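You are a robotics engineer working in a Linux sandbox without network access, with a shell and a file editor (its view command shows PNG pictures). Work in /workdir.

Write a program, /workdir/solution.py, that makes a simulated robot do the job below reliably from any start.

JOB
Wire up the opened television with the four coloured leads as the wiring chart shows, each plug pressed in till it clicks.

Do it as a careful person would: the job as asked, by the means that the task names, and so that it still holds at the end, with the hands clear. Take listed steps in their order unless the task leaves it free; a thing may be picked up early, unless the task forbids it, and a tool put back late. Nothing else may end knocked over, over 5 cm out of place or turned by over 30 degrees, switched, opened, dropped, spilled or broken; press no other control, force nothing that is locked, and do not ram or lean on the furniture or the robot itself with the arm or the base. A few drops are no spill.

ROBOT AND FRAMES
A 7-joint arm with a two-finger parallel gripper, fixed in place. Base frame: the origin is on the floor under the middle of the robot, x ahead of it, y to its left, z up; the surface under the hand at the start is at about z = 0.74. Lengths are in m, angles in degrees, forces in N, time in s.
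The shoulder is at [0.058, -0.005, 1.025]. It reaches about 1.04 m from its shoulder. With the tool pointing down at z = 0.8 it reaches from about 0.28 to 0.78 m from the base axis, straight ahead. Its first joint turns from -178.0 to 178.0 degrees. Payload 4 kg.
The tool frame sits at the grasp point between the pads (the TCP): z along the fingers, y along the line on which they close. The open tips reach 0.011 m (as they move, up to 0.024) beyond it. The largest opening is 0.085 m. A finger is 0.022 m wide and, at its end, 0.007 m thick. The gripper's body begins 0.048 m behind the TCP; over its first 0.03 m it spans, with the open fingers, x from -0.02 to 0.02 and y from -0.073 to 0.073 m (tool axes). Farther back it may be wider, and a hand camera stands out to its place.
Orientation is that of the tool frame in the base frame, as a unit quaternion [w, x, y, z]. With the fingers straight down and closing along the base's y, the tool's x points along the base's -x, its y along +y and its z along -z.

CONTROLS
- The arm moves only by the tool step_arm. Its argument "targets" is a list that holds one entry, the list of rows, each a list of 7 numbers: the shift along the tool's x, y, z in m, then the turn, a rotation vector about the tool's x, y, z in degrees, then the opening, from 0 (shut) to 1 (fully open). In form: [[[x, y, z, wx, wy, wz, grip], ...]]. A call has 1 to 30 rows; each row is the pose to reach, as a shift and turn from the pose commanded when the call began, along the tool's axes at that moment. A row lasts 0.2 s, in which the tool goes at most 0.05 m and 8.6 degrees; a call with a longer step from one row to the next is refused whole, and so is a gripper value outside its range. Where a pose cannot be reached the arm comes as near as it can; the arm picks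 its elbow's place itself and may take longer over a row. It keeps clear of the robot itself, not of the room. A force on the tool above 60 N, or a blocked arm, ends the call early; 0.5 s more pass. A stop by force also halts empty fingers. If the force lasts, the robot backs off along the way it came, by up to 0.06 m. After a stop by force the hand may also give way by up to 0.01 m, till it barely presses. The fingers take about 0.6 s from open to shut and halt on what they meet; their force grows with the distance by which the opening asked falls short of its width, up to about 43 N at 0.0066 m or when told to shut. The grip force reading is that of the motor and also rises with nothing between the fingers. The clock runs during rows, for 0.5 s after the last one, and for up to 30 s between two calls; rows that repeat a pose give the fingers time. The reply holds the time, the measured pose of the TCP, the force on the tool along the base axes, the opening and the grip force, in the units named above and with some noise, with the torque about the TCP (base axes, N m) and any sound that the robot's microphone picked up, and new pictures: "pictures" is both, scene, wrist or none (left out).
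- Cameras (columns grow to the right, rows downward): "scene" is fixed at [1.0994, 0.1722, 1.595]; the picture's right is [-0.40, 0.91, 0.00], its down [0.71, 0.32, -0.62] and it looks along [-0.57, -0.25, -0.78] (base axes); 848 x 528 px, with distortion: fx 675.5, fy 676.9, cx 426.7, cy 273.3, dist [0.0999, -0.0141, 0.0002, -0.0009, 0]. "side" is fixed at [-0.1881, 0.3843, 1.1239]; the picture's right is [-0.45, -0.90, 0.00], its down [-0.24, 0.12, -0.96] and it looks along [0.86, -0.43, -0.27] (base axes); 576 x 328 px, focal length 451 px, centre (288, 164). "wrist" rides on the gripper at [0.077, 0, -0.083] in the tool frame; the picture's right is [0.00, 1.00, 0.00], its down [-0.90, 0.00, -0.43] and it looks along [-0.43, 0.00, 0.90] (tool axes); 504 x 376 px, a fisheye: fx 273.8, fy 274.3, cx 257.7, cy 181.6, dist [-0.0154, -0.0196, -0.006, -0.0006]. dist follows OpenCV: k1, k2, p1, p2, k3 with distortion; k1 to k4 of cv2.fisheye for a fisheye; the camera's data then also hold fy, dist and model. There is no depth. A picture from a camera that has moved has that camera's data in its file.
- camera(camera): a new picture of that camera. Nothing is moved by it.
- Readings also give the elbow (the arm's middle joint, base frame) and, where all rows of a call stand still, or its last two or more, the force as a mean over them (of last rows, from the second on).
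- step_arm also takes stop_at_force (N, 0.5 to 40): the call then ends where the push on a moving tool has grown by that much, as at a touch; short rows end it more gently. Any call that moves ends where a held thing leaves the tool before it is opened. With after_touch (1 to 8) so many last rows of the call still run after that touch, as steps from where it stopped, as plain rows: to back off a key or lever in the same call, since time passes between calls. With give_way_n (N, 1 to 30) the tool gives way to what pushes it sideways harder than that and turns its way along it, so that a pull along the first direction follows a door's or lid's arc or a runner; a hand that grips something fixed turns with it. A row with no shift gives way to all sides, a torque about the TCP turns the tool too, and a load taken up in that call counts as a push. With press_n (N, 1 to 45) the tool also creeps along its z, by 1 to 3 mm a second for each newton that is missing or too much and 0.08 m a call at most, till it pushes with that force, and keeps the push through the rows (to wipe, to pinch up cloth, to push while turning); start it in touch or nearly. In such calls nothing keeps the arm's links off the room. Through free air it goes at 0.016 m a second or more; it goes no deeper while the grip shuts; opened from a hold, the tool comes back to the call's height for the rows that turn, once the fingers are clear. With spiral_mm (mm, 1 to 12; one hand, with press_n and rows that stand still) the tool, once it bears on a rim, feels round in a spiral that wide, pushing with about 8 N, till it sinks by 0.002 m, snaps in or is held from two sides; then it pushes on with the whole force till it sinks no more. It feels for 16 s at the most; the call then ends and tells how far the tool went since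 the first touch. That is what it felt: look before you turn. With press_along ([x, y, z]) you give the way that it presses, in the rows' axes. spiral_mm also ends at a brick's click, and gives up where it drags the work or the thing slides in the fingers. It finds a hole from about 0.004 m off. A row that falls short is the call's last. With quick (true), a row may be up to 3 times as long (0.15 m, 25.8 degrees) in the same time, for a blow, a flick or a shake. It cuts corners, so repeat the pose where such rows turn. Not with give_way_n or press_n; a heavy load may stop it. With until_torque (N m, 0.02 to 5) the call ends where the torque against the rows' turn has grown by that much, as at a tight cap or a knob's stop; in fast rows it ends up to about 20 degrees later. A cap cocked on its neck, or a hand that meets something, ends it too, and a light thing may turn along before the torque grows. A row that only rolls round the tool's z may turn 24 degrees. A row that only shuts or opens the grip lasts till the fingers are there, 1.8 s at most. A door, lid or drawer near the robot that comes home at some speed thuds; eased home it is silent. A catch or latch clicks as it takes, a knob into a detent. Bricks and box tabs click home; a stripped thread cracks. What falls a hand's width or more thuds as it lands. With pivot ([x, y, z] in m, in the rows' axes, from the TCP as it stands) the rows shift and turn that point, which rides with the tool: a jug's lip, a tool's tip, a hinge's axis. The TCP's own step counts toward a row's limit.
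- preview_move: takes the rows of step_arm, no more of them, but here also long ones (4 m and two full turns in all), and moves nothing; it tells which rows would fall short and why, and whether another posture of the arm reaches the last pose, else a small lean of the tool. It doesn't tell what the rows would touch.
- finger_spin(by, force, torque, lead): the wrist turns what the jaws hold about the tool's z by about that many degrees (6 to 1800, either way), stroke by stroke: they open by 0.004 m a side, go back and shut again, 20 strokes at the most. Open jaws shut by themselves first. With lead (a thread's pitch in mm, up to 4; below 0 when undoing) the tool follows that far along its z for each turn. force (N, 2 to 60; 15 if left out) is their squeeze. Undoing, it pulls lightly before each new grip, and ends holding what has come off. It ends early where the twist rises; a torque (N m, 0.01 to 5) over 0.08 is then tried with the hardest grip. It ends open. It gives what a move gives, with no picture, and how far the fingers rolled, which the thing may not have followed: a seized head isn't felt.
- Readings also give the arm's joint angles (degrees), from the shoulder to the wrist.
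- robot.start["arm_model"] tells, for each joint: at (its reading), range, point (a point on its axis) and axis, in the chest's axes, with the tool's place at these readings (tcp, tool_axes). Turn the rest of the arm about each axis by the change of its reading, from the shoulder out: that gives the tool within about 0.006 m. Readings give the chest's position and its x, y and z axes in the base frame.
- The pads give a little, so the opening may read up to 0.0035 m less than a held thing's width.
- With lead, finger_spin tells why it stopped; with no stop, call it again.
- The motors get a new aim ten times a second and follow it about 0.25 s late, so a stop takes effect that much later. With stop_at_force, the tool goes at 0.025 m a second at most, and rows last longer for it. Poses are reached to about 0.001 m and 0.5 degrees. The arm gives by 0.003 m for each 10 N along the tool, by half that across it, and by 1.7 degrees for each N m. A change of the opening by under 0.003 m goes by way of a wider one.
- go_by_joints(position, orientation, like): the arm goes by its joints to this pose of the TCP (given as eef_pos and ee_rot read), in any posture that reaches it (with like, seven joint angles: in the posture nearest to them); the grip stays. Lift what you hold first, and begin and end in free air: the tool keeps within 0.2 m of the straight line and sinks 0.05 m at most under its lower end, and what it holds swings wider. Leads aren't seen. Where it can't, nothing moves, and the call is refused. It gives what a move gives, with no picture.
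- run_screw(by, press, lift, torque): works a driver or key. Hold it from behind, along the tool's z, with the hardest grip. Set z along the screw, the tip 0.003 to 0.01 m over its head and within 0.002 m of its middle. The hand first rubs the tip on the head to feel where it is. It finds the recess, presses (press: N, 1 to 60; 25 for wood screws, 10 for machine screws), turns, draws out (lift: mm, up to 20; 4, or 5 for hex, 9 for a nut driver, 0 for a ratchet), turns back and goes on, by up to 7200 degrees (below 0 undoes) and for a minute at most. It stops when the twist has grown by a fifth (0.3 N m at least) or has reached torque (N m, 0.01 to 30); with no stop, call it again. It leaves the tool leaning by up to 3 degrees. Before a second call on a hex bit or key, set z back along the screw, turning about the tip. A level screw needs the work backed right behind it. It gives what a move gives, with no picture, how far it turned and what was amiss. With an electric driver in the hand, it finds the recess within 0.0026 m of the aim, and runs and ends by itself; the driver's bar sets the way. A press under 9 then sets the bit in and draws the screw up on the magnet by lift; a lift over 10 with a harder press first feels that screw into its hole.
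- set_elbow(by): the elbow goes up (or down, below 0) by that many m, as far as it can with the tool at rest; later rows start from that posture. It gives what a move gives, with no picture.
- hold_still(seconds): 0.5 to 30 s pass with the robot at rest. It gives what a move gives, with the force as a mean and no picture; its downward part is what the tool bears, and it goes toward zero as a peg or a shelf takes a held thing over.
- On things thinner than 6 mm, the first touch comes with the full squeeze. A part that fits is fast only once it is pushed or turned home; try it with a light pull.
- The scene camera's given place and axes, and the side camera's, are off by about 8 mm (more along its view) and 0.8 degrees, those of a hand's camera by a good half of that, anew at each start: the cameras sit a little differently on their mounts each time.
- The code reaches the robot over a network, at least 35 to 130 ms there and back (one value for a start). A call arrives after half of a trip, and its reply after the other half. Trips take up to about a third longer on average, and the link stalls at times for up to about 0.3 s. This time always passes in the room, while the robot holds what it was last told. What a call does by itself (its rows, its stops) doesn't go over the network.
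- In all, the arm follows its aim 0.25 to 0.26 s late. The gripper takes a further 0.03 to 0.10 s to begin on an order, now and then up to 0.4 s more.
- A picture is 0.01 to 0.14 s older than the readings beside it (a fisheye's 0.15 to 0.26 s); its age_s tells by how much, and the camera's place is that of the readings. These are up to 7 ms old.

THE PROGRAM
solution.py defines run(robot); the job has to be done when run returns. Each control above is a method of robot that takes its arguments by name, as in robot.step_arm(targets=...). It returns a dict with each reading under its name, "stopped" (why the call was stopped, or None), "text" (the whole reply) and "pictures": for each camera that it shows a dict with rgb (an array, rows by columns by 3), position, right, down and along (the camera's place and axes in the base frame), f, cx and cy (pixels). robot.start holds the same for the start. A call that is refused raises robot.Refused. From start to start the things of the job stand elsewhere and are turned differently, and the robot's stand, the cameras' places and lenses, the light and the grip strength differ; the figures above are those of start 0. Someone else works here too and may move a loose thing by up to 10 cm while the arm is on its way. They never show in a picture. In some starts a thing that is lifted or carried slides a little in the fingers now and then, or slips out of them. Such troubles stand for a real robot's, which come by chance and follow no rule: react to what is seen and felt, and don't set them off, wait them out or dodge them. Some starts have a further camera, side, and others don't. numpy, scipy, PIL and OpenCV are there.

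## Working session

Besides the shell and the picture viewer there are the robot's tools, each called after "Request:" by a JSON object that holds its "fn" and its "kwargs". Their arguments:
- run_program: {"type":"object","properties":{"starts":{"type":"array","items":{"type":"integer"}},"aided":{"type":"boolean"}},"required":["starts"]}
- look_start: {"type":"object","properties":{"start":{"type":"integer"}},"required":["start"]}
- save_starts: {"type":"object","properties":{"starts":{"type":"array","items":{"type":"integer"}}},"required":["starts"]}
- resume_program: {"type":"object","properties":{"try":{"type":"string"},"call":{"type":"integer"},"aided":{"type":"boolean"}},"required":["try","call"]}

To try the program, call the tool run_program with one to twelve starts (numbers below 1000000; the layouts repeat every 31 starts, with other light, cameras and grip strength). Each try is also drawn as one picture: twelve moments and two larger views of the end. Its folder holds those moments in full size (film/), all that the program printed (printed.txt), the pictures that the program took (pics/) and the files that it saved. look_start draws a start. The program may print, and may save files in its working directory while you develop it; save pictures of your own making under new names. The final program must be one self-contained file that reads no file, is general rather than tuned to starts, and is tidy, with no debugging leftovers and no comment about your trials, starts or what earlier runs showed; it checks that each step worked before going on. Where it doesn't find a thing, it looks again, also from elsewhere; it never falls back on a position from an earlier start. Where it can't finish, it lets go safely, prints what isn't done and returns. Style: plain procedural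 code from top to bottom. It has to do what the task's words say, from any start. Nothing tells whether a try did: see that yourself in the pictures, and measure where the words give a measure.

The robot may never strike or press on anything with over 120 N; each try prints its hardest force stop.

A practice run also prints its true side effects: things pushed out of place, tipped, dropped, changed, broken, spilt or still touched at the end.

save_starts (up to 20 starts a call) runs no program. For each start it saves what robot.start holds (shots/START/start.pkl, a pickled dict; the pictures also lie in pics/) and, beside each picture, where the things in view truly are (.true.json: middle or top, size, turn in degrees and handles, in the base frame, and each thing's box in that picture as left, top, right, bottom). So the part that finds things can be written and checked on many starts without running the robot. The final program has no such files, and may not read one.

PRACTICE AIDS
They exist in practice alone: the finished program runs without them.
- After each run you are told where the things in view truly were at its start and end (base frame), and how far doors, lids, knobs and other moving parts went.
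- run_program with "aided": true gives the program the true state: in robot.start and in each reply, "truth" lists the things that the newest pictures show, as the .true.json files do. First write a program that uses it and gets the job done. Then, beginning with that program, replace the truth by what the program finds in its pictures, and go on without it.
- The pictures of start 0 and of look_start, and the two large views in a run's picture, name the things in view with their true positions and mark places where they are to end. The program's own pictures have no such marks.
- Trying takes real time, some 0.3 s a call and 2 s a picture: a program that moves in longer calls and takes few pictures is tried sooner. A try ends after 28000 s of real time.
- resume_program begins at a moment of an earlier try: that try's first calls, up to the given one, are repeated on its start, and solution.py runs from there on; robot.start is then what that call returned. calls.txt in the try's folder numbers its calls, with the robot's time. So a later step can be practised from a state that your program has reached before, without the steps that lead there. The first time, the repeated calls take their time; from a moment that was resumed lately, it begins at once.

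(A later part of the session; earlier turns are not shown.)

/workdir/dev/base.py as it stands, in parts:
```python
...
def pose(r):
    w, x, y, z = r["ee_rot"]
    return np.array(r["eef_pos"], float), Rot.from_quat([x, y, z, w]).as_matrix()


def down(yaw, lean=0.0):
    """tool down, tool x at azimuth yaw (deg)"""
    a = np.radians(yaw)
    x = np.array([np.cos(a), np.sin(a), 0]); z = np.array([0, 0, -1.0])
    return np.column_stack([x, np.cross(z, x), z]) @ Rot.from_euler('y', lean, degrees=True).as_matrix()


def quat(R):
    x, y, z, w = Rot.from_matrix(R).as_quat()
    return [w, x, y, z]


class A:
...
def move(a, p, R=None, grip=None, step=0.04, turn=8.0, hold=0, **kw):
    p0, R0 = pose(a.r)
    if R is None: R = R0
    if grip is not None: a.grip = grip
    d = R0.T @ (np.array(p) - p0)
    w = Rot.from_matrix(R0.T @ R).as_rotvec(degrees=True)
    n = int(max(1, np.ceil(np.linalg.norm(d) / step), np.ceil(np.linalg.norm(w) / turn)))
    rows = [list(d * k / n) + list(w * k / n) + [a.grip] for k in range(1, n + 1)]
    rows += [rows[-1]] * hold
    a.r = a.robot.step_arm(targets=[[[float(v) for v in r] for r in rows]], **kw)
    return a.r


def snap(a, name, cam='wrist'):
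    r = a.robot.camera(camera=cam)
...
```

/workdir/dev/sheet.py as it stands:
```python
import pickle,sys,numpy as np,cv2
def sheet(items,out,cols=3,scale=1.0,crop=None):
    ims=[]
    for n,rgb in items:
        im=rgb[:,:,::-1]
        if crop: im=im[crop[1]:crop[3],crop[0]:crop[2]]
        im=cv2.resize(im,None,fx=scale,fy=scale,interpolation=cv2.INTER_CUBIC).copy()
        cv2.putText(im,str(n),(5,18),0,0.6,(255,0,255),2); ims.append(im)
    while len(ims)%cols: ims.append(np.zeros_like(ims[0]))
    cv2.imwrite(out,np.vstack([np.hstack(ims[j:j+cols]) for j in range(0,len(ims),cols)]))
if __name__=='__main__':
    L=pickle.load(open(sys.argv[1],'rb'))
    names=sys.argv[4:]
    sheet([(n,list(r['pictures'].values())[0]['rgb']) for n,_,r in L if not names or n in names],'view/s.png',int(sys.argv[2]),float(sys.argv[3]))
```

View /workdir/view/s.png

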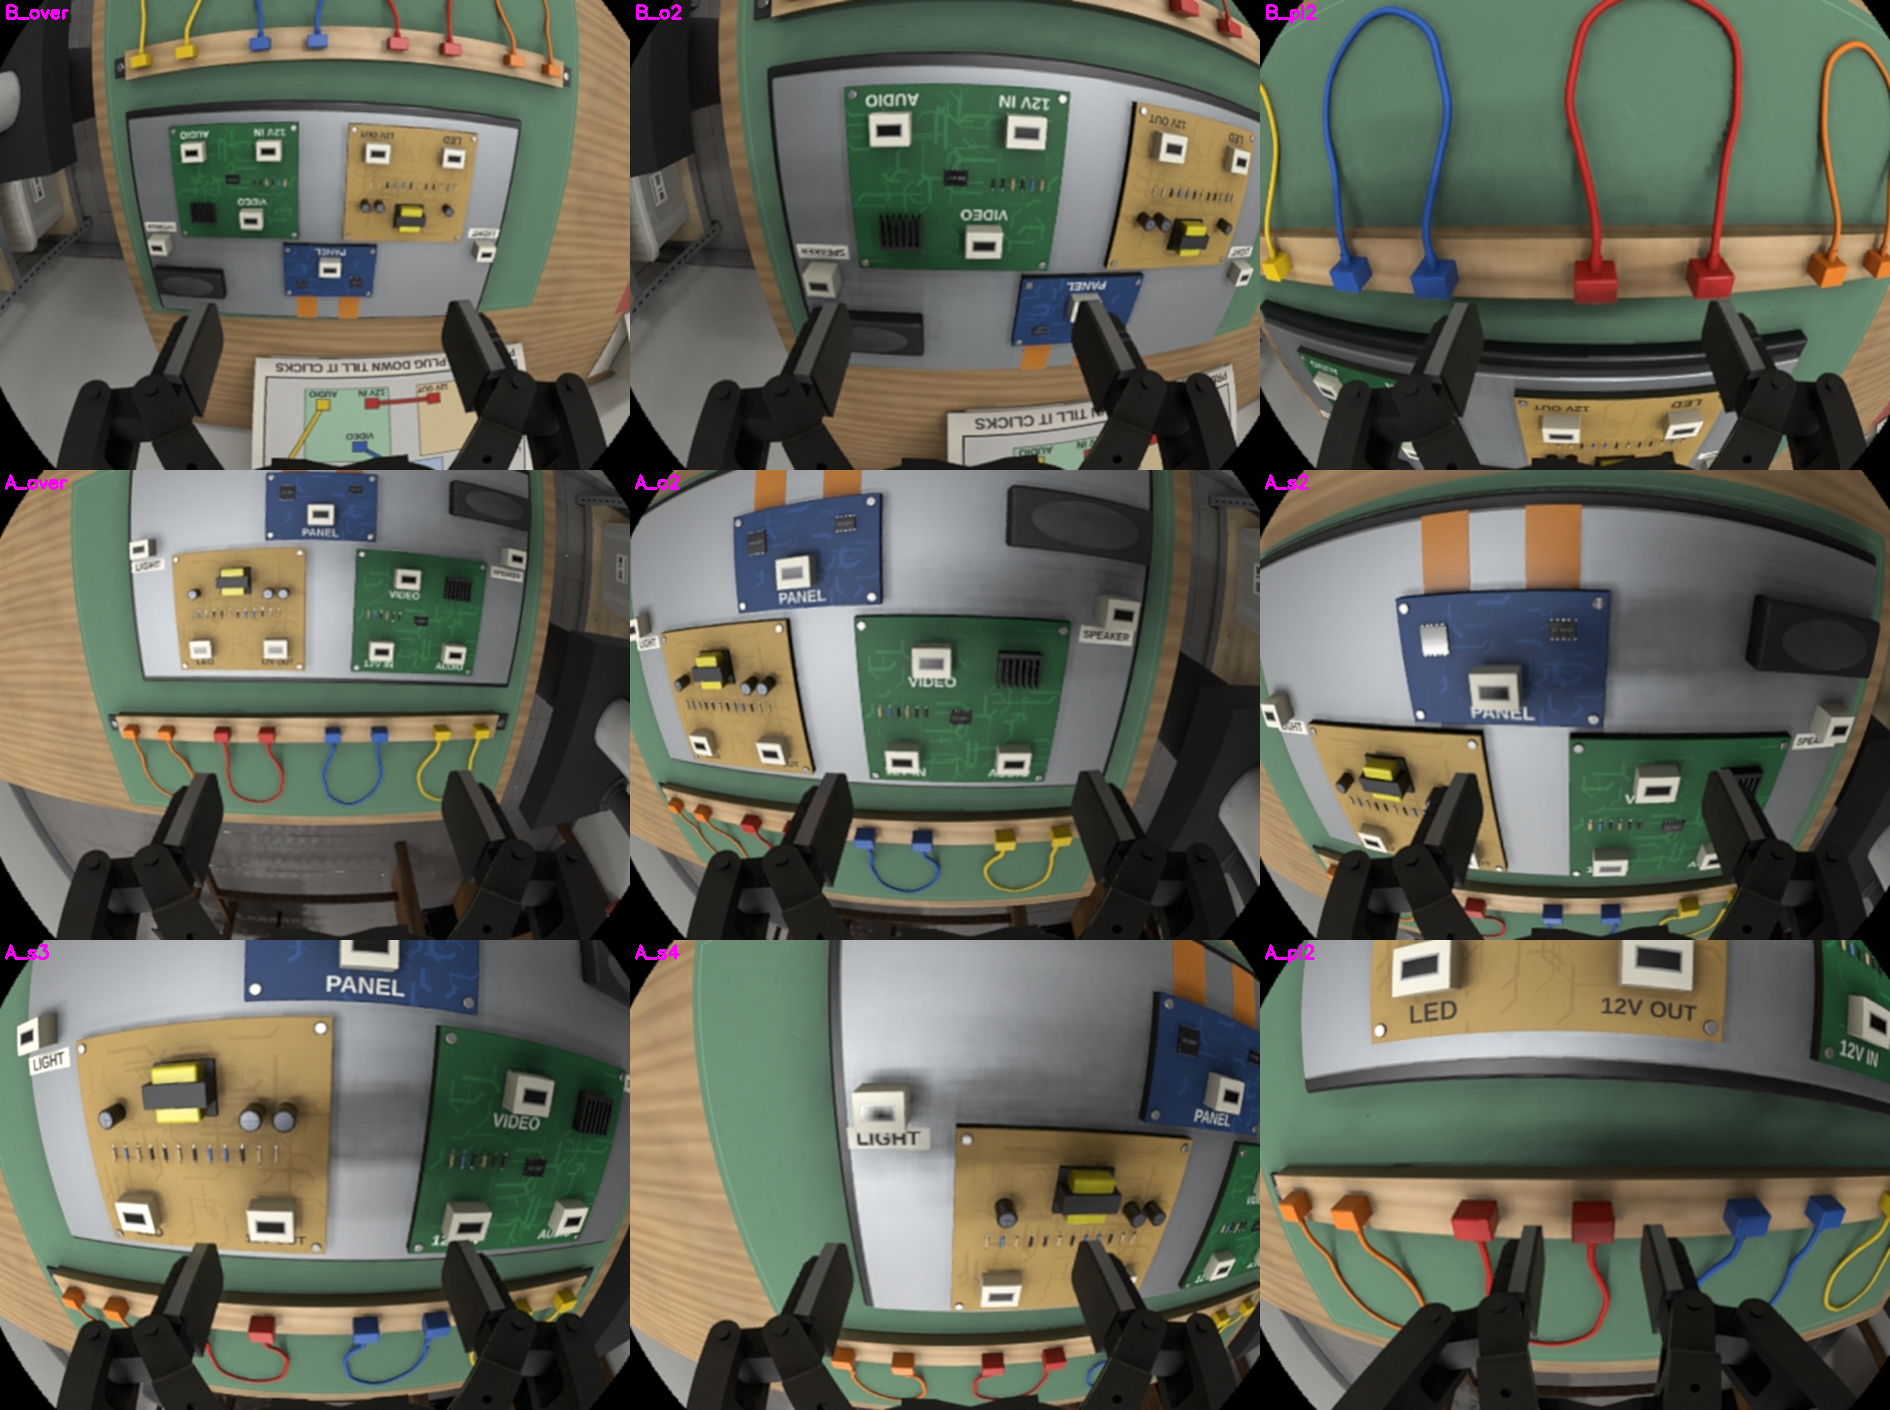

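```bash
cd /workdir && cat > dev/cam.py <<'E'
import numpy as np, cv2, pickle
from scipy.spatial.transform import Rotation as Rot
def camR(c): return np.column_stack([c['right'],c['down'],c['along']])
def project(c,P):
    q=(np.asarray(P,float)-c['position'])@camR(c)
    x,y,z=q[...,0],q[...,1],q[...,2]
    d=c.get('dist'); 
    if c.get('model')=='fisheye':
        r=np.hypot(x,y)+1e-12; t=np.arctan2(r,z); t2=t*t
        s=t*(1+t2*(d[0]+t2*(d[1]+t2*(d[2]+t2*d[3]))))/r
        u,v=x*s,y*s
    else:
        u,v=x/z,y/z
        if d is not None:
            r2=u*u+v*v; k=1+r2*(d[0]+r2*(d[1]+r2*d[4]))
            u,v=u*k+2*d[2]*u*v+d[3]*(r2+2*u*u), v*k+d[2]*(r2+2*v*v)+2*d[3]*u*v
    return np.stack([c['f']*u+c['cx'],c.get('fy',c['f'])*v+c['cy']],-1)
def ray(c,uv):
    uv=np.asarray(uv,float)
    u=(uv[...,0]-c['cx'])/c['f']; v=(uv[...,1]-c['cy'])/c.get('fy',c['f']); d=c.get('dist')
    if c.get('model')=='fisheye':
        rd=np.hypot(u,v)+1e-12; t=rd.copy()
        for _ in range(12):
            t2=t*t; t=rd/(1+t2*(d[0]+t2*(d[1]+t2*(d[2]+t2*d[3]))))
        q=np.stack([u/rd*np.sin(t),v/rd*np.sin(t),np.cos(t)],-1)
    else:
        x,y=u.copy(),v.copy()
        if d is not None:
            for _ in range(10):
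                r2=x*x+y*y; k=1+r2*(d[0]+r2*(d[1]+r2*d[4]))
                x,y=(u-2*d[2]*x*y-d[3]*(r2+2*x*x))/k,(v-d[2]*(r2+2*y*y)-2*d[3]*x*y)/k
        q=np.stack([x,y,np.ones_like(x)],-1)
    return q@camR(c).T
def hit(c,uv,z):
    d=ray(c,uv); return c['position']+d*((z-c['position'][2])/d[...,2])[...,None]
def rect(c,o,yaw,w,h,res,interp=cv2.INTER_LINEAR):
    a=np.radians(yaw); ex=np.array([np.cos(a),np.sin(a),0]); ey=np.array([-np.sin(a),np.cos(a),0])
    i=(np.arange(w)-(w-1)/2)*res; j=-(np.arange(h)-(h-1)/2)*res
    P=np.array(o)+i[None,:,None]*ex+j[:,None,None]*ey
    uv=project(c,P).astype(np.float32)
    return cv2.remap(c['rgb'],uv[...,0],uv[...,1],interp)
E
cat > dev/t1.py <<'E'
import sys; sys.path.insert(0,'dev')
from cam import *; from sheet import sheet
L=pickle.load(open('runs/003_start0/log.pkl','rb'))
it=[]
for n,a,r in L:
    c=r['pictures']['wrist']
    if n in('B_over','A_over','C_over','A_s3'):
        it.append((n,rect(c,[0.526,-0.202,0.785],178,920,560,0.0005)))
    w,x,y,z=a['ee_rot']; R=Rot.from_quat([x,y,z,w]).as_matrix()
    print(n,np.round(R.T@(c['position']-a['eef_pos']),4),np.round(R.T@c['along'],4),np.round(R.T@c['right'],4),c['age_s'])
sheet(it,'view/s.png',2)
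E
python3 dev/t1.py
```

```text
B_over [ 0.0765 -0.0007 -0.0832] [-4.308e-01 -2.000e-04  9.024e-01] [4.e-04 1.e+00 4.e-04] 0.233
B_o2 [ 0.0765 -0.0006 -0.0834] [-4.303e-01  2.000e-04  9.026e-01] [-4.e-04  1.e+00 -4.e-04] 0.226
B_o3 [ 0.0761 -0.0012 -0.0827] [-4.285e-01  3.000e-04  9.035e-01] [ 7.e-04  1.e+00 -1.e-04] 0.22
B_pl [ 0.0759 -0.0009 -0.0835] [-0.4289  0.0015  0.9033] [ 1.7e-03  1.0e+00 -9.0e-04] 0.233
B_pl2 [ 0.0762 -0.0009 -0.0833] [-0.4287  0.0014  0.9035] [ 2.e-03  1.e+00 -7.e-04] 0.217
up [ 0.0765 -0.0009 -0.0832] [-4.290e-01  5.000e-04  9.033e-01] [2.3e-03 1.0e+00 5.0e-04] 0.21
C_over [ 0.0776 -0.0007 -0.0833] [-0.4286  0.0019  0.9034] [ 0.0011  1.     -0.0016] 0.214
A_over [ 0.0777  0.0007 -0.0832] [-0.4321  0.0025  0.9019] [ 0.0025  1.     -0.0016] 0.221
A_o2 [ 0.0777  0.0005 -0.0836] [-4.309e-01  9.000e-04  9.024e-01] [ 1.e-04  1.e+00 -1.e-03] 0.225
A_s1 [ 0.0775  0.0008 -0.0834] [-0.4307 -0.0013  0.9024] [-0.      1.      0.0014] 0.218
A_s2 [ 0.0774  0.001  -0.0832] [-4.313e-01 -6.000e-04  9.022e-01] [0.0016 1.     0.0013] 0.222
A_s3 [ 0.0779  0.001  -0.0832] [-4.326e-01  5.000e-04  9.016e-01] [ 6.e-04  1.e+00 -3.e-04] 0.225
A_s4 [ 0.0771  0.0011 -0.0826] [-0.4315  0.0011  0.9022] [ 4.0e-04  1.0e+00 -1.1e-03] 0.229
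A_o3 [ 0.0775  0.0006 -0.0838] [-0.4301  0.001   0.9028] [ 1.8e-03  1.0e+00 -2.0e-04] 0.222
A_pl0 [ 0.0777  0.0007 -0.0834] [-4.314e-01  4.000e-04  9.022e-01] [1.7e-03 1.0e+00 3.0e-04] 0.226
A_pl1 [ 0.0777  0.0009 -0.0832] [-4.303e-01  1.000e-04  9.026e-01] [-4.e-04  1.e+00 -3.e-04] 0.222
A_pl [ 0.0771  0.0006 -0.0837] [-4.323e-01  2.000e-04  9.018e-01] [0.0034 1.     0.0014] 0.213
A_pl2 [ 0.0774  0.0006 -0.0831] [-4.316e-01  8.000e-04  9.021e-01] [0.0017 1.     0.    ] 0.226
up [ 0.0774  0.0007 -0.0829] [-0.4316  0.0015  0.9021] [ 4.0e-04  1.0e+00 -1.3e-03] 0.206
```

View /workdir/view/s.png

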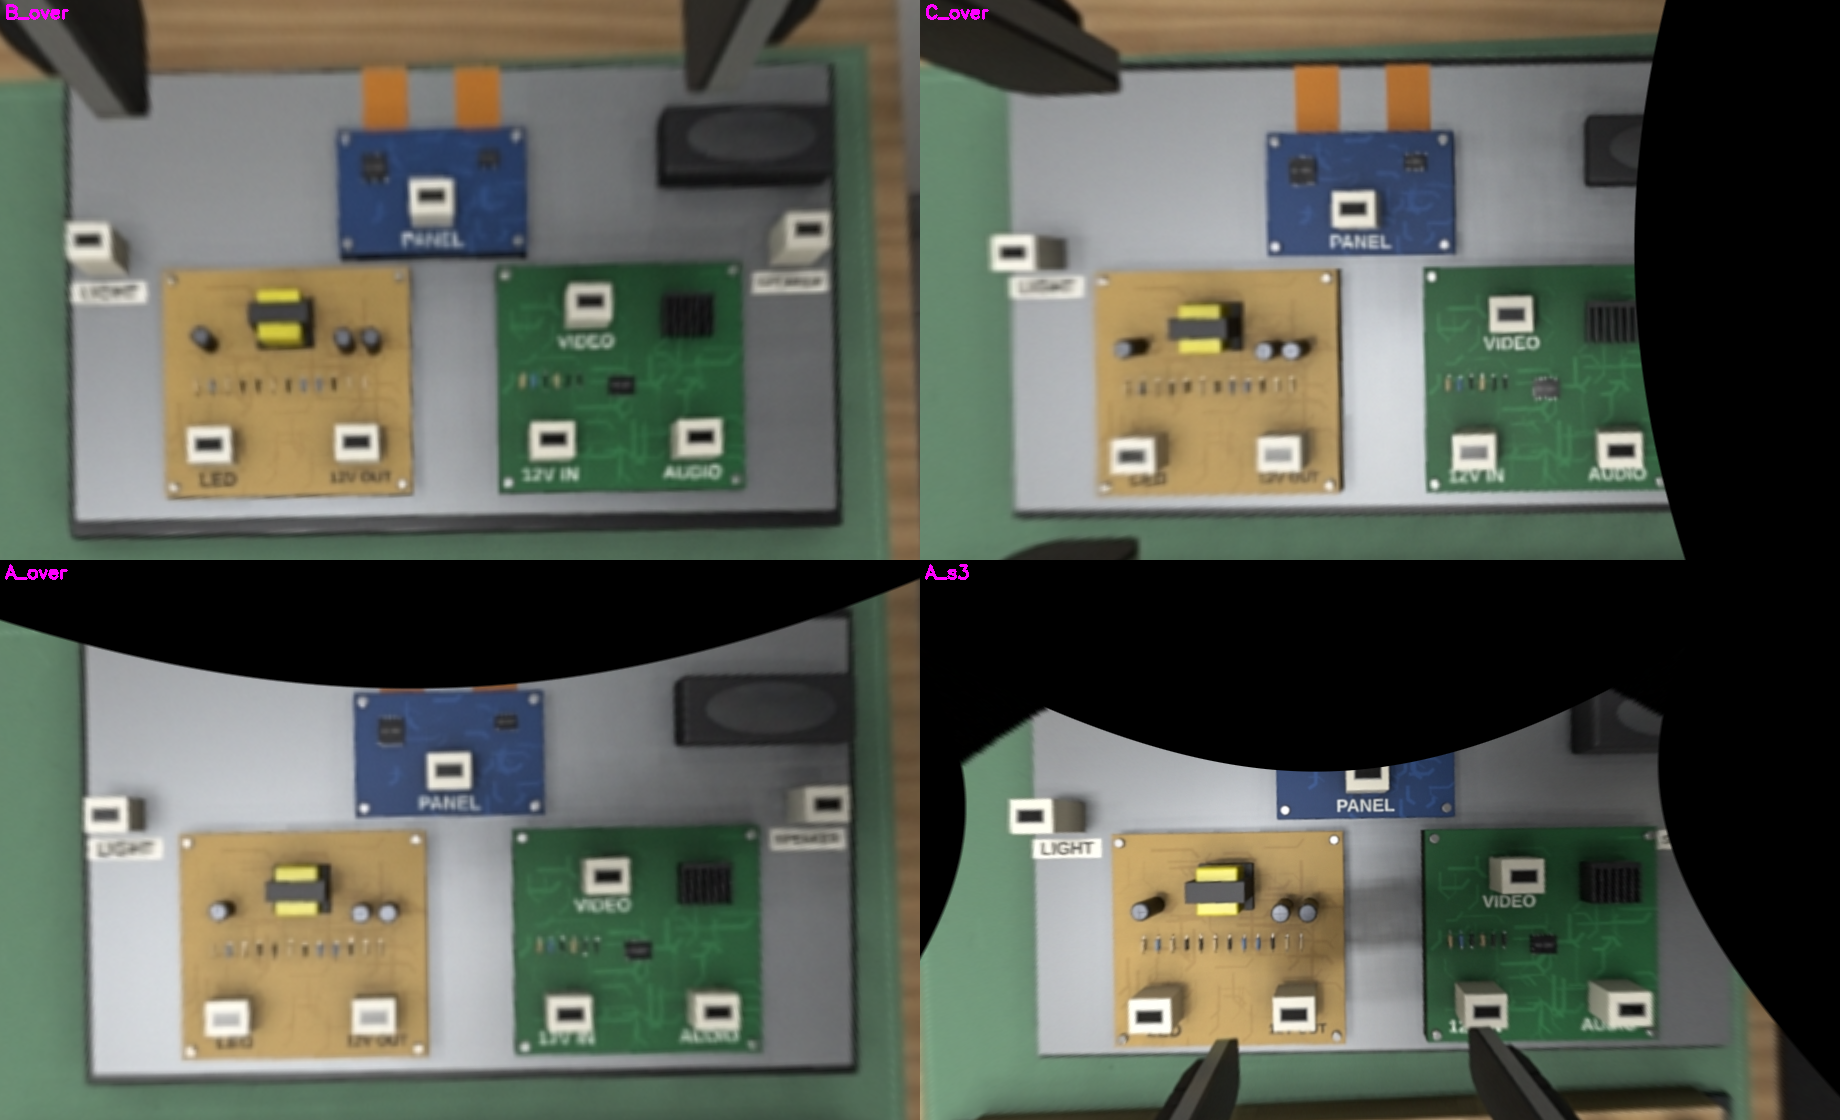

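```bash
cd /workdir && cat > dev/t2.py <<'E'
import sys; sys.path.insert(0,'dev')
from cam import *; from sheet import sheet
from scipy.optimize import least_squares
L=pickle.load(open('runs/003_start0/log.pkl','rb'))
px={'LIGHT':(97,248),'LED':(218,450),'12VOUT':(365,449),'12VIN':(560,447),'AUDIO':(706,445),'VIDEO':(599,308),'PANEL':(440,203),'SPEAKER':(818,237)}
def E(yaw):
    a=np.radians(yaw); return np.array([np.cos(a),np.sin(a),0]),np.array([-np.sin(a),np.cos(a),0])
ex,ey=E(178); o=np.array([0.526,-0.202,0.785])
S={k:o+ex*(u-459.5)*.0005-ey*(v-279.5)*.0005 for k,(u,v) in px.items()}
res=0.00025
def box(w,h,n=100,m=80):
    x=np.clip((w/2-abs((np.arange(n)-(n-1)/2)*res))/res+.5,0,1); y=np.clip((h/2-abs((np.arange(m)-(m-1)/2)*res))/res+.5,0,1)
    return y[:,None]*x[None]
T=cv2.GaussianBlur((1-box(.013,.006,77,57)).astype(np.float32),(0,0),2)
def fix(c,m):
    R=camR(c); c=dict(c); c['position']=c['position']+R@m[:3]; R=R@Rot.from_rotvec(m[3:]).as_matrix()
    c['right'],c['down'],c['along']=R.T; return c
m=np.zeros(6); yaw=178
for it in range(3):
    obs=[]; tiles=[]
    for n,a,r in L:
        c0=r['pictures']['wrist']; c=fix(c0,m)
        for k,P in S.items():
            uv=project(c,P)
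            if not(15<uv[0]<490 and 12<uv[1]<364): continue
            im=rect(c,P,yaw,161,141,res,cv2.INTER_CUBIC); g=im.astype(np.float32).min(2)
            sc=cv2.matchTemplate(g,T,cv2.TM_CCOEFF_NORMED); j,i=np.unravel_index(sc.argmax(),sc.shape)
            if sc.max()<0.85 or min(i,j)==0 or i==sc.shape[1]-1 or j==sc.shape[0]-1: continue
            f=lambda a,b,c:(a-c)/(2*(a-2*b+c))
            di=i+f(*sc[j,i-1:i+2])-(sc.shape[1]-1)/2; dj=j+f(*sc[j-1:j+2,i])-(sc.shape[0]-1)/2
            ex,ey=E(yaw); Q=P+ex*di*res-ey*dj*res
            obs.append((c0,k,project(c,Q),n,sc.max())); tiles.append((k[:3]+' '+n,im))
    ks=list(S)
    def f(x):
        return np.concatenate([project(fix(c,x[:6]),x[6:].reshape(-1,3)[ks.index(k)])-uv for c,k,uv,*_ in obs])
    s=least_squares(f,np.r_[m,np.concatenate([S[k] for k in ks])],loss='soft_l1',f_scale=.5,x_scale=0.001)
    m=s.x[:6]; S=dict(zip(ks,s.x[6:].reshape(-1,3)))
    print(len(obs),'rms',np.sqrt(np.mean(s.fun**2)),np.median(abs(s.fun)),m[:3],np.degrees(m[3:]))
    d=S['AUDIO']-S['LED']; yaw=np.degrees(np.arctan2(d[1],d[0])); print(yaw)
ex,ey=E(yaw)
for k in ks: print(k,np.round(S[k],4),np.round([(S[k]-o)@ex,(S[k]-o)@ey],4))
e=s.fun.reshape(-1,2)
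for n,_,_ in L: 
    q=e[[x[3]==n for x in obs]]
    if len(q): print(n,len(q),np.round(q.mean(0),2),np.round(q.std(0),2))
sheet(tiles[::3][:30],'view/s.png',10)
pickle.dump((m,S,yaw),open('dev/cal0.pkl','wb'))
E
python3 dev/t2.py
```

```text
89 rms 0.3448318045498746 0.20717051595354974 [-0.00331185  0.0024589  -0.02114735] [-0.25940909 -0.22697776  0.39753837]
178.3727037880769
94 rms 0.43680418046896213 0.2066040082210776 [-0.00320701 -0.00448708 -0.00703911] [-0.29525613 -0.24648815  0.39977351]
178.39427303032508
94 rms 0.4369395477890839 0.20651397972332575 [-0.0032053  -0.00451043 -0.00698592] [-0.29473746 -0.24683211  0.39970498]
178.39402957935175
LIGHT [ 0.7088 -0.2279  0.7849] [-0.1835  0.0208]
LED [ 0.6521 -0.1211  0.785 ] [-0.1237 -0.0844]
12VOUT [ 0.5771 -0.1189  0.7852] [-0.0487 -0.0845]
12VIN [ 0.477  -0.1161  0.785 ] [ 0.0514 -0.0844]
AUDIO [ 0.4022 -0.1141  0.7851] [ 0.1262 -0.0844]
VIDEO [ 0.4552 -0.1856  0.7853] [ 0.0712 -0.0144]
PANEL [ 0.5335 -0.2427  0.7851] [-0.0086  0.0404]
SPEAKER [ 0.3423 -0.2173  0.7849] [0.1832 0.0205]
B_over 8 [-0.18  0.15] [0.1  0.09]
B_o2 6 [-0.17 -0.04] [0.12 0.14]
B_o3 7 [ 0.04 -0.33] [0.3  0.26]
B_pl 3 [ 0.05 -0.19] [0.1  0.24]
B_pl2 2 [-0.05 -0.06] [0.11 0.11]
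up 12 [0.13 0.41] [0.27 0.29]
C_over 7 [ 0.07 -0.15] [0.13 0.1 ]
A_over 8 [-0.04  0.06] [0.07 0.08]
A_o2 7 [ 0.34 -0.25] [0.23 0.12]
A_s1 6 [ 0.29 -0.07] [0.13 0.06]
A_s2 5 [-0.29 -0.01] [0.24 0.19]
A_s3 6 [-0.1   0.34] [0.24 0.17]
A_s4 3 [0.61 0.47] [0.34 0.07]
A_o3 7 [-0.54 -0.25] [0.27 0.18]
A_pl0 1 [0.71 0.61] [0. 0.]
A_pl1 2 [-0.6   0.51] [0.04 0.04]
A_pl 3 [ 0.71 -2.01] [0.65 0.38]
A_pl2 1 [-0.8  -0.11] [0. 0.]
up 12 [0.13 0.41] [0.27 0.29]
```

View /workdir/view/s.png

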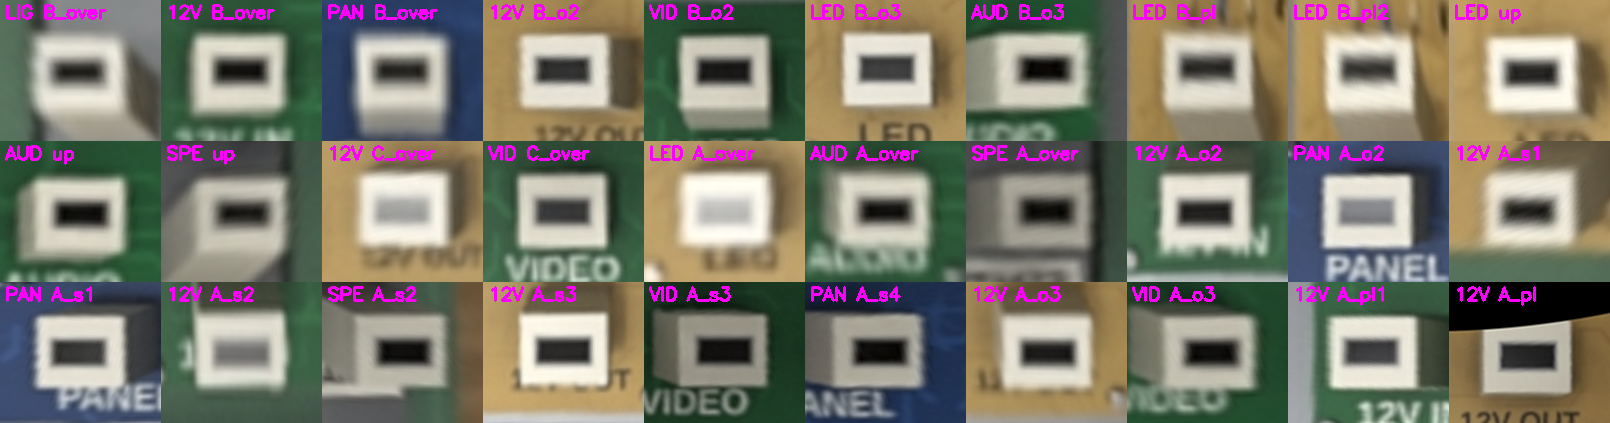

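```bash
cd /workdir && python3 - <<'E'
s=open('dev/base.py').read()
s=s.replace("""    p0, R0 = pose(a.r)
    if R is None""","""    p0, R0 = a.p, a.R
    if R is None""")
s=s.replace("""    return a.r


def snap""","""    a.p, a.R = np.array(p, float), R
    if a.r['stopped'] or 'press_n' in kw:
        a.p = pose(a.r)[0]
    return a.r


def say(a, name):
    r = a.r
    p, R = pose(r)
    extra = [l for l in r['text'].split('\\n') if not l.startswith(('clock', 'eef_pos', 'ee_rot', 'wrist_force', 'moment', 'gripper_w', 'grip_force', 'joint', 'elbow', 'chest'))]
    print(name, 't', r['clock'], r['eef_pos'], 'err', np.round((p - a.p) * 1000, 1), np.round(Rot.from_matrix(R @ a.R.T).as_rotvec(degrees=True), 1), 'F', r['wrist_force'], 'w', r['gripper_width'], r['grip_force'], r['stopped'], extra)


def snap""")
open('dev/base.py','w').write(s)
E
cat > dev/ex2.py <<'E'
def run(robot):
    a = A(); a.robot = robot; a.r = robot.start; a.grip = 1.0; a.log = []
    a.p, a.R = pose(a.r)
    S = dict(LIGHT=[0.7088,-0.2279], LED=[0.6521,-0.1211], OUT=[0.5771,-0.1189], IN=[0.477,-0.1161], AUDIO=[0.4022,-0.1141], VIDEO=[0.4552,-0.1856], PANEL=[0.5335,-0.2427], SPEAKER=[0.3423,-0.2173])
    RA = down(-90); RS = down(-91.6)
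    a.r = robot.go_by_joints(position=[0.55, -0.05, 0.95], orientation=quat(RA)); a.p = np.array([0.55, -0.05, 0.95]); a.R = RA
    say(a, 'start')
    first = True
    for px, sk in [(0.5962, 'IN'), (0.6487, 'OUT'), (0.7212, 'LED'), (0.7737, 'LIGHT'), (0.3987, 'AUDIO'), (0.3462, 'SPEAKER'), (0.4712, 'VIDEO'), (0.5237, 'PANEL')]:
        move(a, [px, -0.015, 0.84], RA, grip=0.42); 
        move(a, [px, -0.015, 0.805], RA, hold=2); say(a, sk + ' above'); snap(a, sk + ' above')
        move(a, [px, -0.015, 0.783], RA, step=0.01, hold=1); say(a, 'down')
        if first: snap(a, sk + ' around')
        move(a, a.p, grip=0.0, hold=1); say(a, 'shut'); snap(a, sk + ' shut')
        if first:
            for k in range(5):
                move(a, a.p + [0, 0, 0.003], hold=1); say(a, 'lift')
        move(a, [px, -0.015, 0.84], step=0.015, hold=2); say(a, 'lifted'); snap(a, sk + ' lifted')
        s = S[sk]
        move(a, [s[0], s[1], 0.84], RS, step=0.025); 
        move(a, [s[0], s[1], 0.826], RS, step=0.01, hold=3); say(a, 'over'); snap(a, sk + ' over')
        if first:
            for k in range(22):
                move(a, a.p - [0, 0, 0.001], hold=1); say(a, 'ins')
                if a.r['wrist_force'][2] > 35 or 'click' in a.r['text']: break
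        else:
            move(a, a.p - [0, 0, 0.016], step=0.004, stop_at_force=4); say(a, 'touch')
            move(a, a.p, hold=3, press_n=25, spiral_mm=3); say(a, 'spiral')
        snap(a, sk + ' in')
        move(a, a.p, grip=0.42, hold=1); say(a, 'open')
        move(a, [s[0], s[1], 0.86], step=0.02, hold=1); snap(a, sk + ' left'); snap(a, sk + ' scene', 'scene')
        first = False
    move(a, [0.55, -0.08, 0.95], RA, hold=2); snap(a, 'end')
    pickle.dump(a.log, open('log.pkl', 'wb'))
E
cat dev/base.py dev/ex2.py > solution.py
```

```text
(no output)
```

Request:
{"fn": "run_program", "kwargs": {"starts": [0], "aided": true}}

```text
start 0: the program ran to its end; ended at 223 s after 173 calls; force stops 0; side effects: none; picture: runs/004_start0/film.png
truly, at the start (base frame, m): orange lead middle [0.747, 0.057, 0.747]; orange plug middle [0.774, -0.015, 0.758], turned 180.0 degrees; orange plug middle [0.721, -0.015, 0.758], turned -180.0 degrees; red lead middle [0.623, 0.057, 0.747]; red plug middle [0.649, -0.015, 0.758], turned 180.0 degrees; red plug middle [0.596, -0.015, 0.758], turned -180.0 degrees; blue lead middle [0.498, 0.057, 0.747]; blue plug middle [0.524, -0.015, 0.758], turned 180.0 degrees; blue plug middle [0.471, -0.015, 0.758], turned -180.0 degrees; yellow lead middle [0.372, 0.057, 0.747]; yellow plug middle [0.399, -0.015, 0.758], turned 180.0 degrees; yellow plug middle [0.346, -0.015, 0.758], turned -180.0 degrees; opened television middle [0.526, -0.202, 0.762], turned 178.0 degrees
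truly, at the end (base frame, m): orange lead middle [0.707, -0.116, 0.768]; orange plug middle [0.71, -0.227, 0.785], turned 179.0 degrees; orange plug middle [0.653, -0.121, 0.784], turned 178.0 degrees; red lead middle [0.525, -0.048, 0.768]; red plug middle [0.578, -0.119, 0.785], turned -180.0 degrees; red plug middle [0.478, -0.116, 0.785], turned 178.0 degrees; blue lead middle [0.503, -0.144, 0.773]; blue plug middle [0.535, -0.241, 0.786], turned 178.0 degrees; blue plug middle [0.456, -0.185, 0.785], turned 178.0 degrees; yellow lead middle [0.352, -0.105, 0.77]; yellow plug middle [0.403, -0.113, 0.785], turned 179.0 degrees; yellow plug middle [0.343, -0.217, 0.785], turned 178.0 degrees; opened television middle [0.526, -0.202, 0.762], turned 178.0 degrees
 along as the tool got ["stopped in row 5: the force on the tool changed by as much as was asked; the commanded pose now lies on the row's line, as far along as the tool got"]
spiral t 195.5 [0.4568, -0.1837, 0.8072] err [0. 0. 0.] [-1.4  0.9  0.3] F [1.2, 0.1, 0.9] w 0.0178 42.8 stopped in row 4: it sank and bears again, or is held from two sides; the commanded pose is now the measured one ['mean force: [-0.17, 1.86, 9.37]', 'the tool went since the first touch: [0.0006, 0.0, -0.0063]', 'heard: snap', 'stopped in row 4: it sank and bears again, or is held from two sides; the commanded pose is now the measured one']
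open t 196.9 [0.4568, -0.1837, 0.8072] err [0. 0. 0.] [-1.4  1.1  0.1] F [-0.6, -1.1, 1.2] w 0.0355 0.0 None ['mean force: [0.03, 0.31, 0.0]']
PANEL above t 201.5 [0.5212, -0.014, 0.799] err [-2.5  1.  -6. ] [-1.6  1.   0.2] F [0.7, -0.9, 0.4] w 0.0355 0.1 None ['mean force: [0.14, -0.01, -1.13]']
down t 203.1 [0.5238, -0.0146, 0.7808] err [ 0.1  0.4 -2.2] [-1.5  0.7  0.2] F [0.9, -0.1, 7.5] w 0.0361 0.6 None []
shut t 205.2 [0.5246, -0.015, 0.7819] err [ 0.9  0.  -1.1] [-1.4  0.6  0.3] F [0.5, 0.3, 9.5] w 0.0178 42.5 None ['mean force: [-0.13, 0.14, 9.02]']
lifted t 207.1 [0.5239, -0.0164, 0.8332] err [ 0.2 -1.4 -6.8] [-1.6  1.1  0.5] F [-0.4, -1.1, 0.4] w 0.0178 42.2 None ['mean force: [0.02, -0.53, -0.05]']
over t 211.8 [0.5349, -0.243, 0.8245] err [ 1.4 -0.3 -1.5] [-1.4  1.2  0.1] F [0.4, 0.3, 1.2] w 0.0178 42.2 None ['mean force: [0.05, 0.2, -0.52]']
touch t 213.8 [0.5348, -0.2416, 0.8132] err [0. 0. 0.] [-1.4  1.1  0.1] F [1.6, 0.7, -0.2] w 0.0178 42.1 stopped in row 5: the force on the tool changed by as much as was asked; the commanded pose now lies on the row's line, as far along as the tool got ["stopped in row 5: the force on the tool changed by as much as was asked; the commanded pose now lies on the row's line, as far along as the tool got"]
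spiral t 217.5 [0.5351, -0.2424, 0.8077] err [0. 0. 0.] [-0.7  0.4 -0. ] F [1.1, 2.3, 0.7] w 0.0178 41.9 stopped in row 4: it sank and bears again, or is held from two sides; the commanded pose is now the measured one ['mean force: [-0.38, 2.32, 10.28]', 'the tool went since the first touch: [0.0, -0.0008, -0.0049]', 'heard: snap', 'stopped in row 4: it sank and bears again, or is held from two sides; the commanded pose is now the measured one']
open t 218.9 [0.5356, -0.2423, 0.8076] err [ 0.5  0.1 -0.1] [-0.6  0.5 -0. ] F [-0.6, -0.3, 0.0] w 0.0356 0.1 None ['mean force: [0.11, -0.15, 0.08]']
```

```bash
cd /workdir; sed -e "s/stopped in row [0-9]*: the force on the tool changed.*/TOUCH/" -e "s/stopped in row 4: it sank and bears again, or is held from two sides; the commanded pose is now the measured one/SANK/g" runs/004_start0/printed.txt | cut -c1-260 | head -52; python3 dev/sheet.py runs/004_start0/log.pkl 3 1.25 "IN shut" "IN lifted" "IN over" "IN in" "IN left" "VIDEO above" "VIDEO over" "PANEL above" end
```

```text
start t 10.9 [0.5499, -0.0501, 0.9497] err [-0.1 -0.1 -0.3] [-0.2 -0.2  0.2] F [-0.1, 0.5, 0.2] w 0.0853 0.0 None []
IN above t 13.6 [0.5962, -0.0139, 0.8049] err [ 0.   1.1 -0.1] [ 0.  -0.2 -0.2] F [0.4, -0.3, 0.3] w 0.0355 0.1 None ['mean force: [0.02, 0.01, -0.67]']
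down t 15.2 [0.5951, -0.0144, 0.7829] err [-1.1  0.6 -0.1] [ 0.  -0.2 -0.3] F [-1.0, -0.5, 0.3] w 0.0355 0.1 None []
shut t 16.6 [0.5955, -0.0146, 0.7837] err [-0.7  0.4  0.7] [ 0.  -0.2 -0.2] F [-0.2, -0.6, 1.6] w 0.0184 42.9 None ['mean force: [0.1, 0.07, 0.75]']
lift t 17.7 [0.5953, -0.0147, 0.7865] err [-0.9  0.3  0.5] [ 0.  -0.2 -0.2] F [0.6, 0.5, 0.9] w 0.0184 43.1 None []
lift t 18.8 [0.5952, -0.0146, 0.7891] err [-1.   0.4  0.1] [ 0.  -0.2 -0.2] F [-0.7, -0.5, -0.5] w 0.0184 42.7 None []
lift t 19.8 [0.5954, -0.0145, 0.7916] err [-0.8  0.5 -0.4] [-0.1 -0.1 -0.2] F [-0.3, 0.5, -0.9] w 0.0184 43.5 None []
lift t 20.9 [0.5953, -0.0145, 0.7955] err [-0.9  0.5  0.5] [ 0.  -0.2 -0.2] F [-0.3, -0.8, -0.2] w 0.0184 42.9 None []
lift t 21.9 [0.5955, -0.0144, 0.798] err [-0.7  0.6  0. ] [ 0.  -0.2 -0.2] F [-0.4, 0.2, 0.5] w 0.0184 43.2 None []
lifted t 23.5 [0.5965, -0.0162, 0.8406] err [ 0.3 -1.2  0.6] [ 0.  -0.2 -0.2] F [-0.6, 0.6, -0.2] w 0.0178 43.1 None ['mean force: [-0.04, 0.0, -0.09]']
over t 27.5 [0.4783, -0.115, 0.8268] err [1.3 1.1 0.8] [ 0.1  0.1 -0. ] F [0.3, -0.1, -0.5] w 0.0178 42.7 None ['mean force: [0.43, -0.01, -0.14]']
ins t 28.6 [0.4775, -0.1163, 0.8256] err [ 0.5 -0.2  0.6] [ 0.1  0.1 -0. ] F [0.6, -0.9, 0.1] w 0.0178 42.7 None []
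ins t 29.7 [0.478, -0.1163, 0.8235] err [ 1.  -0.2 -0.5] [ 0.1  0.1 -0. ] F [-0.1, 0.2, 1.0] w 0.0178 42.7 None []
ins t 30.7 [0.4782, -0.1162, 0.8237] err [ 1.2 -0.1  0.7] [ 0.1  0.1 -0. ] F [0.3, 0.0, 0.3] w 0.0178 42.7 None []
ins t 31.7 [0.4767, -0.1158, 0.8223] err [-0.3  0.3  0.3] [ 0.1  0.1 -0. ] F [0.7, 0.6, -0.2] w 0.0178 42.6 None []
ins t 32.8 [0.4767, -0.1157, 0.821] err [-0.3  0.4  0. ] [ 0.1  0.1 -0. ] F [-0.7, 0.5, -0.1] w 0.0178 42.3 None []
ins t 33.8 [0.4766, -0.1157, 0.8199] err [-0.4  0.4 -0.1] [ 0.1  0.1 -0. ] F [-0.7, 0.0, -0.8] w 0.0178 43.1 None []
ins t 34.9 [0.4761, -0.1161, 0.8189] err [-0.9  0.  -0.1] [ 0.1  0.1 -0. ] F [-0.8, 0.8, -0.5] w 0.0178 43.0 None []
ins t 35.9 [0.4761, -0.1163, 0.818] err [-0.9 -0.2  0. ] [ 0.1  0.1 -0. ] F [0.7, 0.3, -0.5] w 0.0178 43.3 None []
ins t 36.9 [0.4762, -0.1161, 0.8169] err [-0.8  0.  -0.1] [ 0.1  0.1 -0. ] F [0.7, 0.0, -0.3] w 0.0178 42.7 None []
ins t 38.0 [0.4763, -0.1153, 0.8166] err [-0.7  0.8  0.6] [ 0.3 -0.2 -0. ] F [2.0, 2.7, 1.6] w 0.0178 42.7 None []
ins t 39.0 [0.4769, -0.1153, 0.816] err [-0.1  0.8  1. ] [ 0.2  0.1 -0. ] F [-0.8, 3.4, 4.1] w 0.0178 42.9 None []
ins t 40.1 [0.4771, -0.1153, 0.8158] err [0.1 0.8 1.8] [ 0.2  0.1 -0.1] F [-1.1, 2.0, 4.9] w 0.0178 42.9 None []
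ins t 41.1 [0.4773, -0.1152, 0.8153] err [0.3 0.9 2.3] [ 0.3 -0.  -0. ] F [0.5, 2.9, 5.0] w 0.0178 42.5 None []
ins t 42.1 [0.4773, -0.1152, 0.8153] err [0.3 0.9 3.3] [ 0.3 -0.  -0. ] F [0.7, 2.9, 6.9] w 0.0178 42.5 None []
ins t 43.2 [0.4774, -0.1152, 0.8144] err [0.4 0.9 3.4] [ 0.3 -0.  -0. ] F [-0.8, 3.2, 6.5] w 0.0178 42.8 None []
ins t 44.2 [0.4776, -0.1151, 0.8138] err [0.6 1.  3.8] [ 0.3 -0.2 -0. ] F [-0.8, 1.6, 8.8] w 0.0178 42.3 None []
ins t 45.3 [0.4777, -0.1151, 0.8138] err [0.7 1.  4.8] [ 0.2  0.1 -0. ] F [-2.4, 2.9, 8.6] w 0.0178 43.2 None []
ins t 46.3 [0.4778, -0.1152, 0.8134] err [0.8 0.9 5.4] [ 0.3 -0.  -0. ] F [-1.2, 2.4, 11.3] w 0.0178 42.8 None []
ins t 47.4 [0.4781, -0.1151, 0.8129] err [1.1 1.  5.9] [ 0.2 -0.  -0.2] F [-2.8, 1.0, 10.6] w 0.0178 42.6 None []
ins t 48.4 [0.478, -0.1151, 0.811] err [1. 1. 5.] [ 0.2  0.1 -0.2] F [-2.1, 3.0, 9.1] w 0.0178 43.2 None []
ins t 49.5 [0.478, -0.1154, 0.8094] err [1.  0.7 4.4] [ 0.3 -0.  -0.2] F [-1.7, 2.6, 10.1] w 0.0178 42.5 None ['heard: snap']
ins t 50.5 [0.4779, -0.1154, 0.8094] err [0.9 0.7 5.4] [ 0.2 -0.1 -0. ] F [-0.3, 4.2, 11.9] w 0.0178 42.1 None []
open t 52.3 [0.4779, -0.1154, 0.8094] err [0.9 0.7 5.4] [ 0.3 -0.  -0. ] F [-0.6, 0.3, -0.5] w 0.0359 0.1 None ['mean force: [-0.01, 0.39, -0.02]']
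OUT above t 57.3 [0.6481, -0.0157, 0.8024] err [-0.6 -0.7 -2.6] [ 0.  0. -0.] F [0.3, -0.6, 0.2] w 0.0353 0.0 None ['mean force: [0.29, 0.06, -0.97]']
down t 58.9 [0.648, -0.0149, 0.7826] err [-0.7  0.1 -0.4] [ 0.  0. -0.] F [-0.9, -0.2, -0.3] w 0.0362 0.1 None []
shut t 60.1 [0.6481, -0.0148, 0.7827] err [-0.6  0.2 -0.3] [ 0.1 -0.1 -0. ] F [0.3, 0.0, -0.4] w 0.0186 43.0 None ['mean force: [0.27, -0.11, -0.01]']
lifted t 62.1 [0.6489, -0.0149, 0.8395] err [ 0.2  0.1 -0.5] [ 0.  0. -0.] F [-0.4, -0.4, -0.3] w 0.0186 43.5 None ['mean force: [-0.41, -0.1, 0.01]']
over t 65.7 [0.5763, -0.119, 0.8259] err [-0.8 -0.1 -0.1] [ 0.2 -0.   0.1] F [0.8, 0.5, 0.4] w 0.0186 43.1 None ['mean force: [0.21, -0.26, -0.36]']
touch t 67.7 [0.5784, -0.118, 0.8145] err [0. 0. 0.] [ 0.2 -0.   0.1] F [1.0, -0.1, 0.3] w 0.0186 42.4 TOUCH
spiral t 71.3 [0.5783, -0.1181, 0.8085] err [0. 0. 0.] [0.1 0.1 0.1] F [0.5, -0.2, -0.4] w 0.0186 42.6 SANK ['mean force: [-1.32, 0.85, 10.61]', 'the tool went since the first touch: [0.0001, 0.0001, -0.0061]', 'heard: snap', 'SANK']
open t 72.7 [0.5783, -0.1181, 0.8085] err [0. 0. 0.] [0.1 0.1 0.1] F [-0.3, 0.1, -0.1] w 0.0356 0.0 None ['mean force: [-0.03, 0.09, -0.13]']
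LED above t 77.4 [0.7199, -0.016, 0.8035] err [-1.3 -1.  -1.5] [-0.   0.2  0.2] F [0.6, 0.2, 0.8] w 0.0356 0.0 None ['mean force: [0.06, 0.4, -0.67]']
down t 79.0 [0.7218, -0.0142, 0.7827] err [ 0.6  0.8 -0.3] [-0.   0.2  0.2] F [0.5, -0.1, -0.2] w 0.0356 0.1 None []
shut t 80.4 [0.7218, -0.0143, 0.7827] err [ 0.6  0.7 -0.3] [-0.   0.2  0.2] F [-0.1, 0.8, -0.2] w 0.0178 42.9 None ['mean force: [0.09, -0.13, 0.01]']
lifted t 82.4 [0.7213, -0.0147, 0.8395] err [ 0.1  0.3 -0.5] [-0.2  0.2  0.2] F [0.6, -0.1, 1.1] w 0.0178 42.6 None ['mean force: [-0.31, -0.18, 0.07]']
over t 86.1 [0.653, -0.12, 0.8263] err [0.9 1.1 0.3] [0.  0.2 0.1] F [-0.2, 0.6, 0.1] w 0.0178 42.6 None ['mean force: [0.04, 0.17, -0.33]']
touch t 88.0 [0.6532, -0.12, 0.8148] err [0. 0. 0.] [0.  0.2 0.1] F [0.7, 0.1, -0.1] w 0.0178 42.9 TOUCH
spiral t 100.1 [0.6532, -0.1201, 0.8086] err [0. 0. 0.] [-0.1  0.2  0.1] F [-0.5, 0.7, 0.3] w 0.0178 42.8 SANK ['mean force: [-0.15, 1.11, 8.34]', 'the tool went since the first touch: [0.0003, 0.0001, -0.006]', 'heard: snap', 'SANK']
open t 101.5 [0.6533, -0.1201, 0.8086] err [0.1 0.  0. ] [-0.1  0.2  0.1] F [0.3, 0.3, -0.6] w 0.0355 0.2 None ['mean force: [-0.04, -0.02, 0.13]']
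LIGHT above t 106.2 [0.7739, -0.0157, 0.7997] err [ 0.2 -0.7 -5.3] [-0.1  0.6  0.1] F [0.1, -0.3, 0.6] w 0.0355 0.0 None ['mean force: [0.14, -0.2, -1.15]']
down t 107.8 [0.7749, -0.0144, 0.7805] err [ 1.2  0.6 -2.5] [-0.1  0.6  0.1] F [0.1, -0.4, 0.3] w 0.0355 0.1 None []
```

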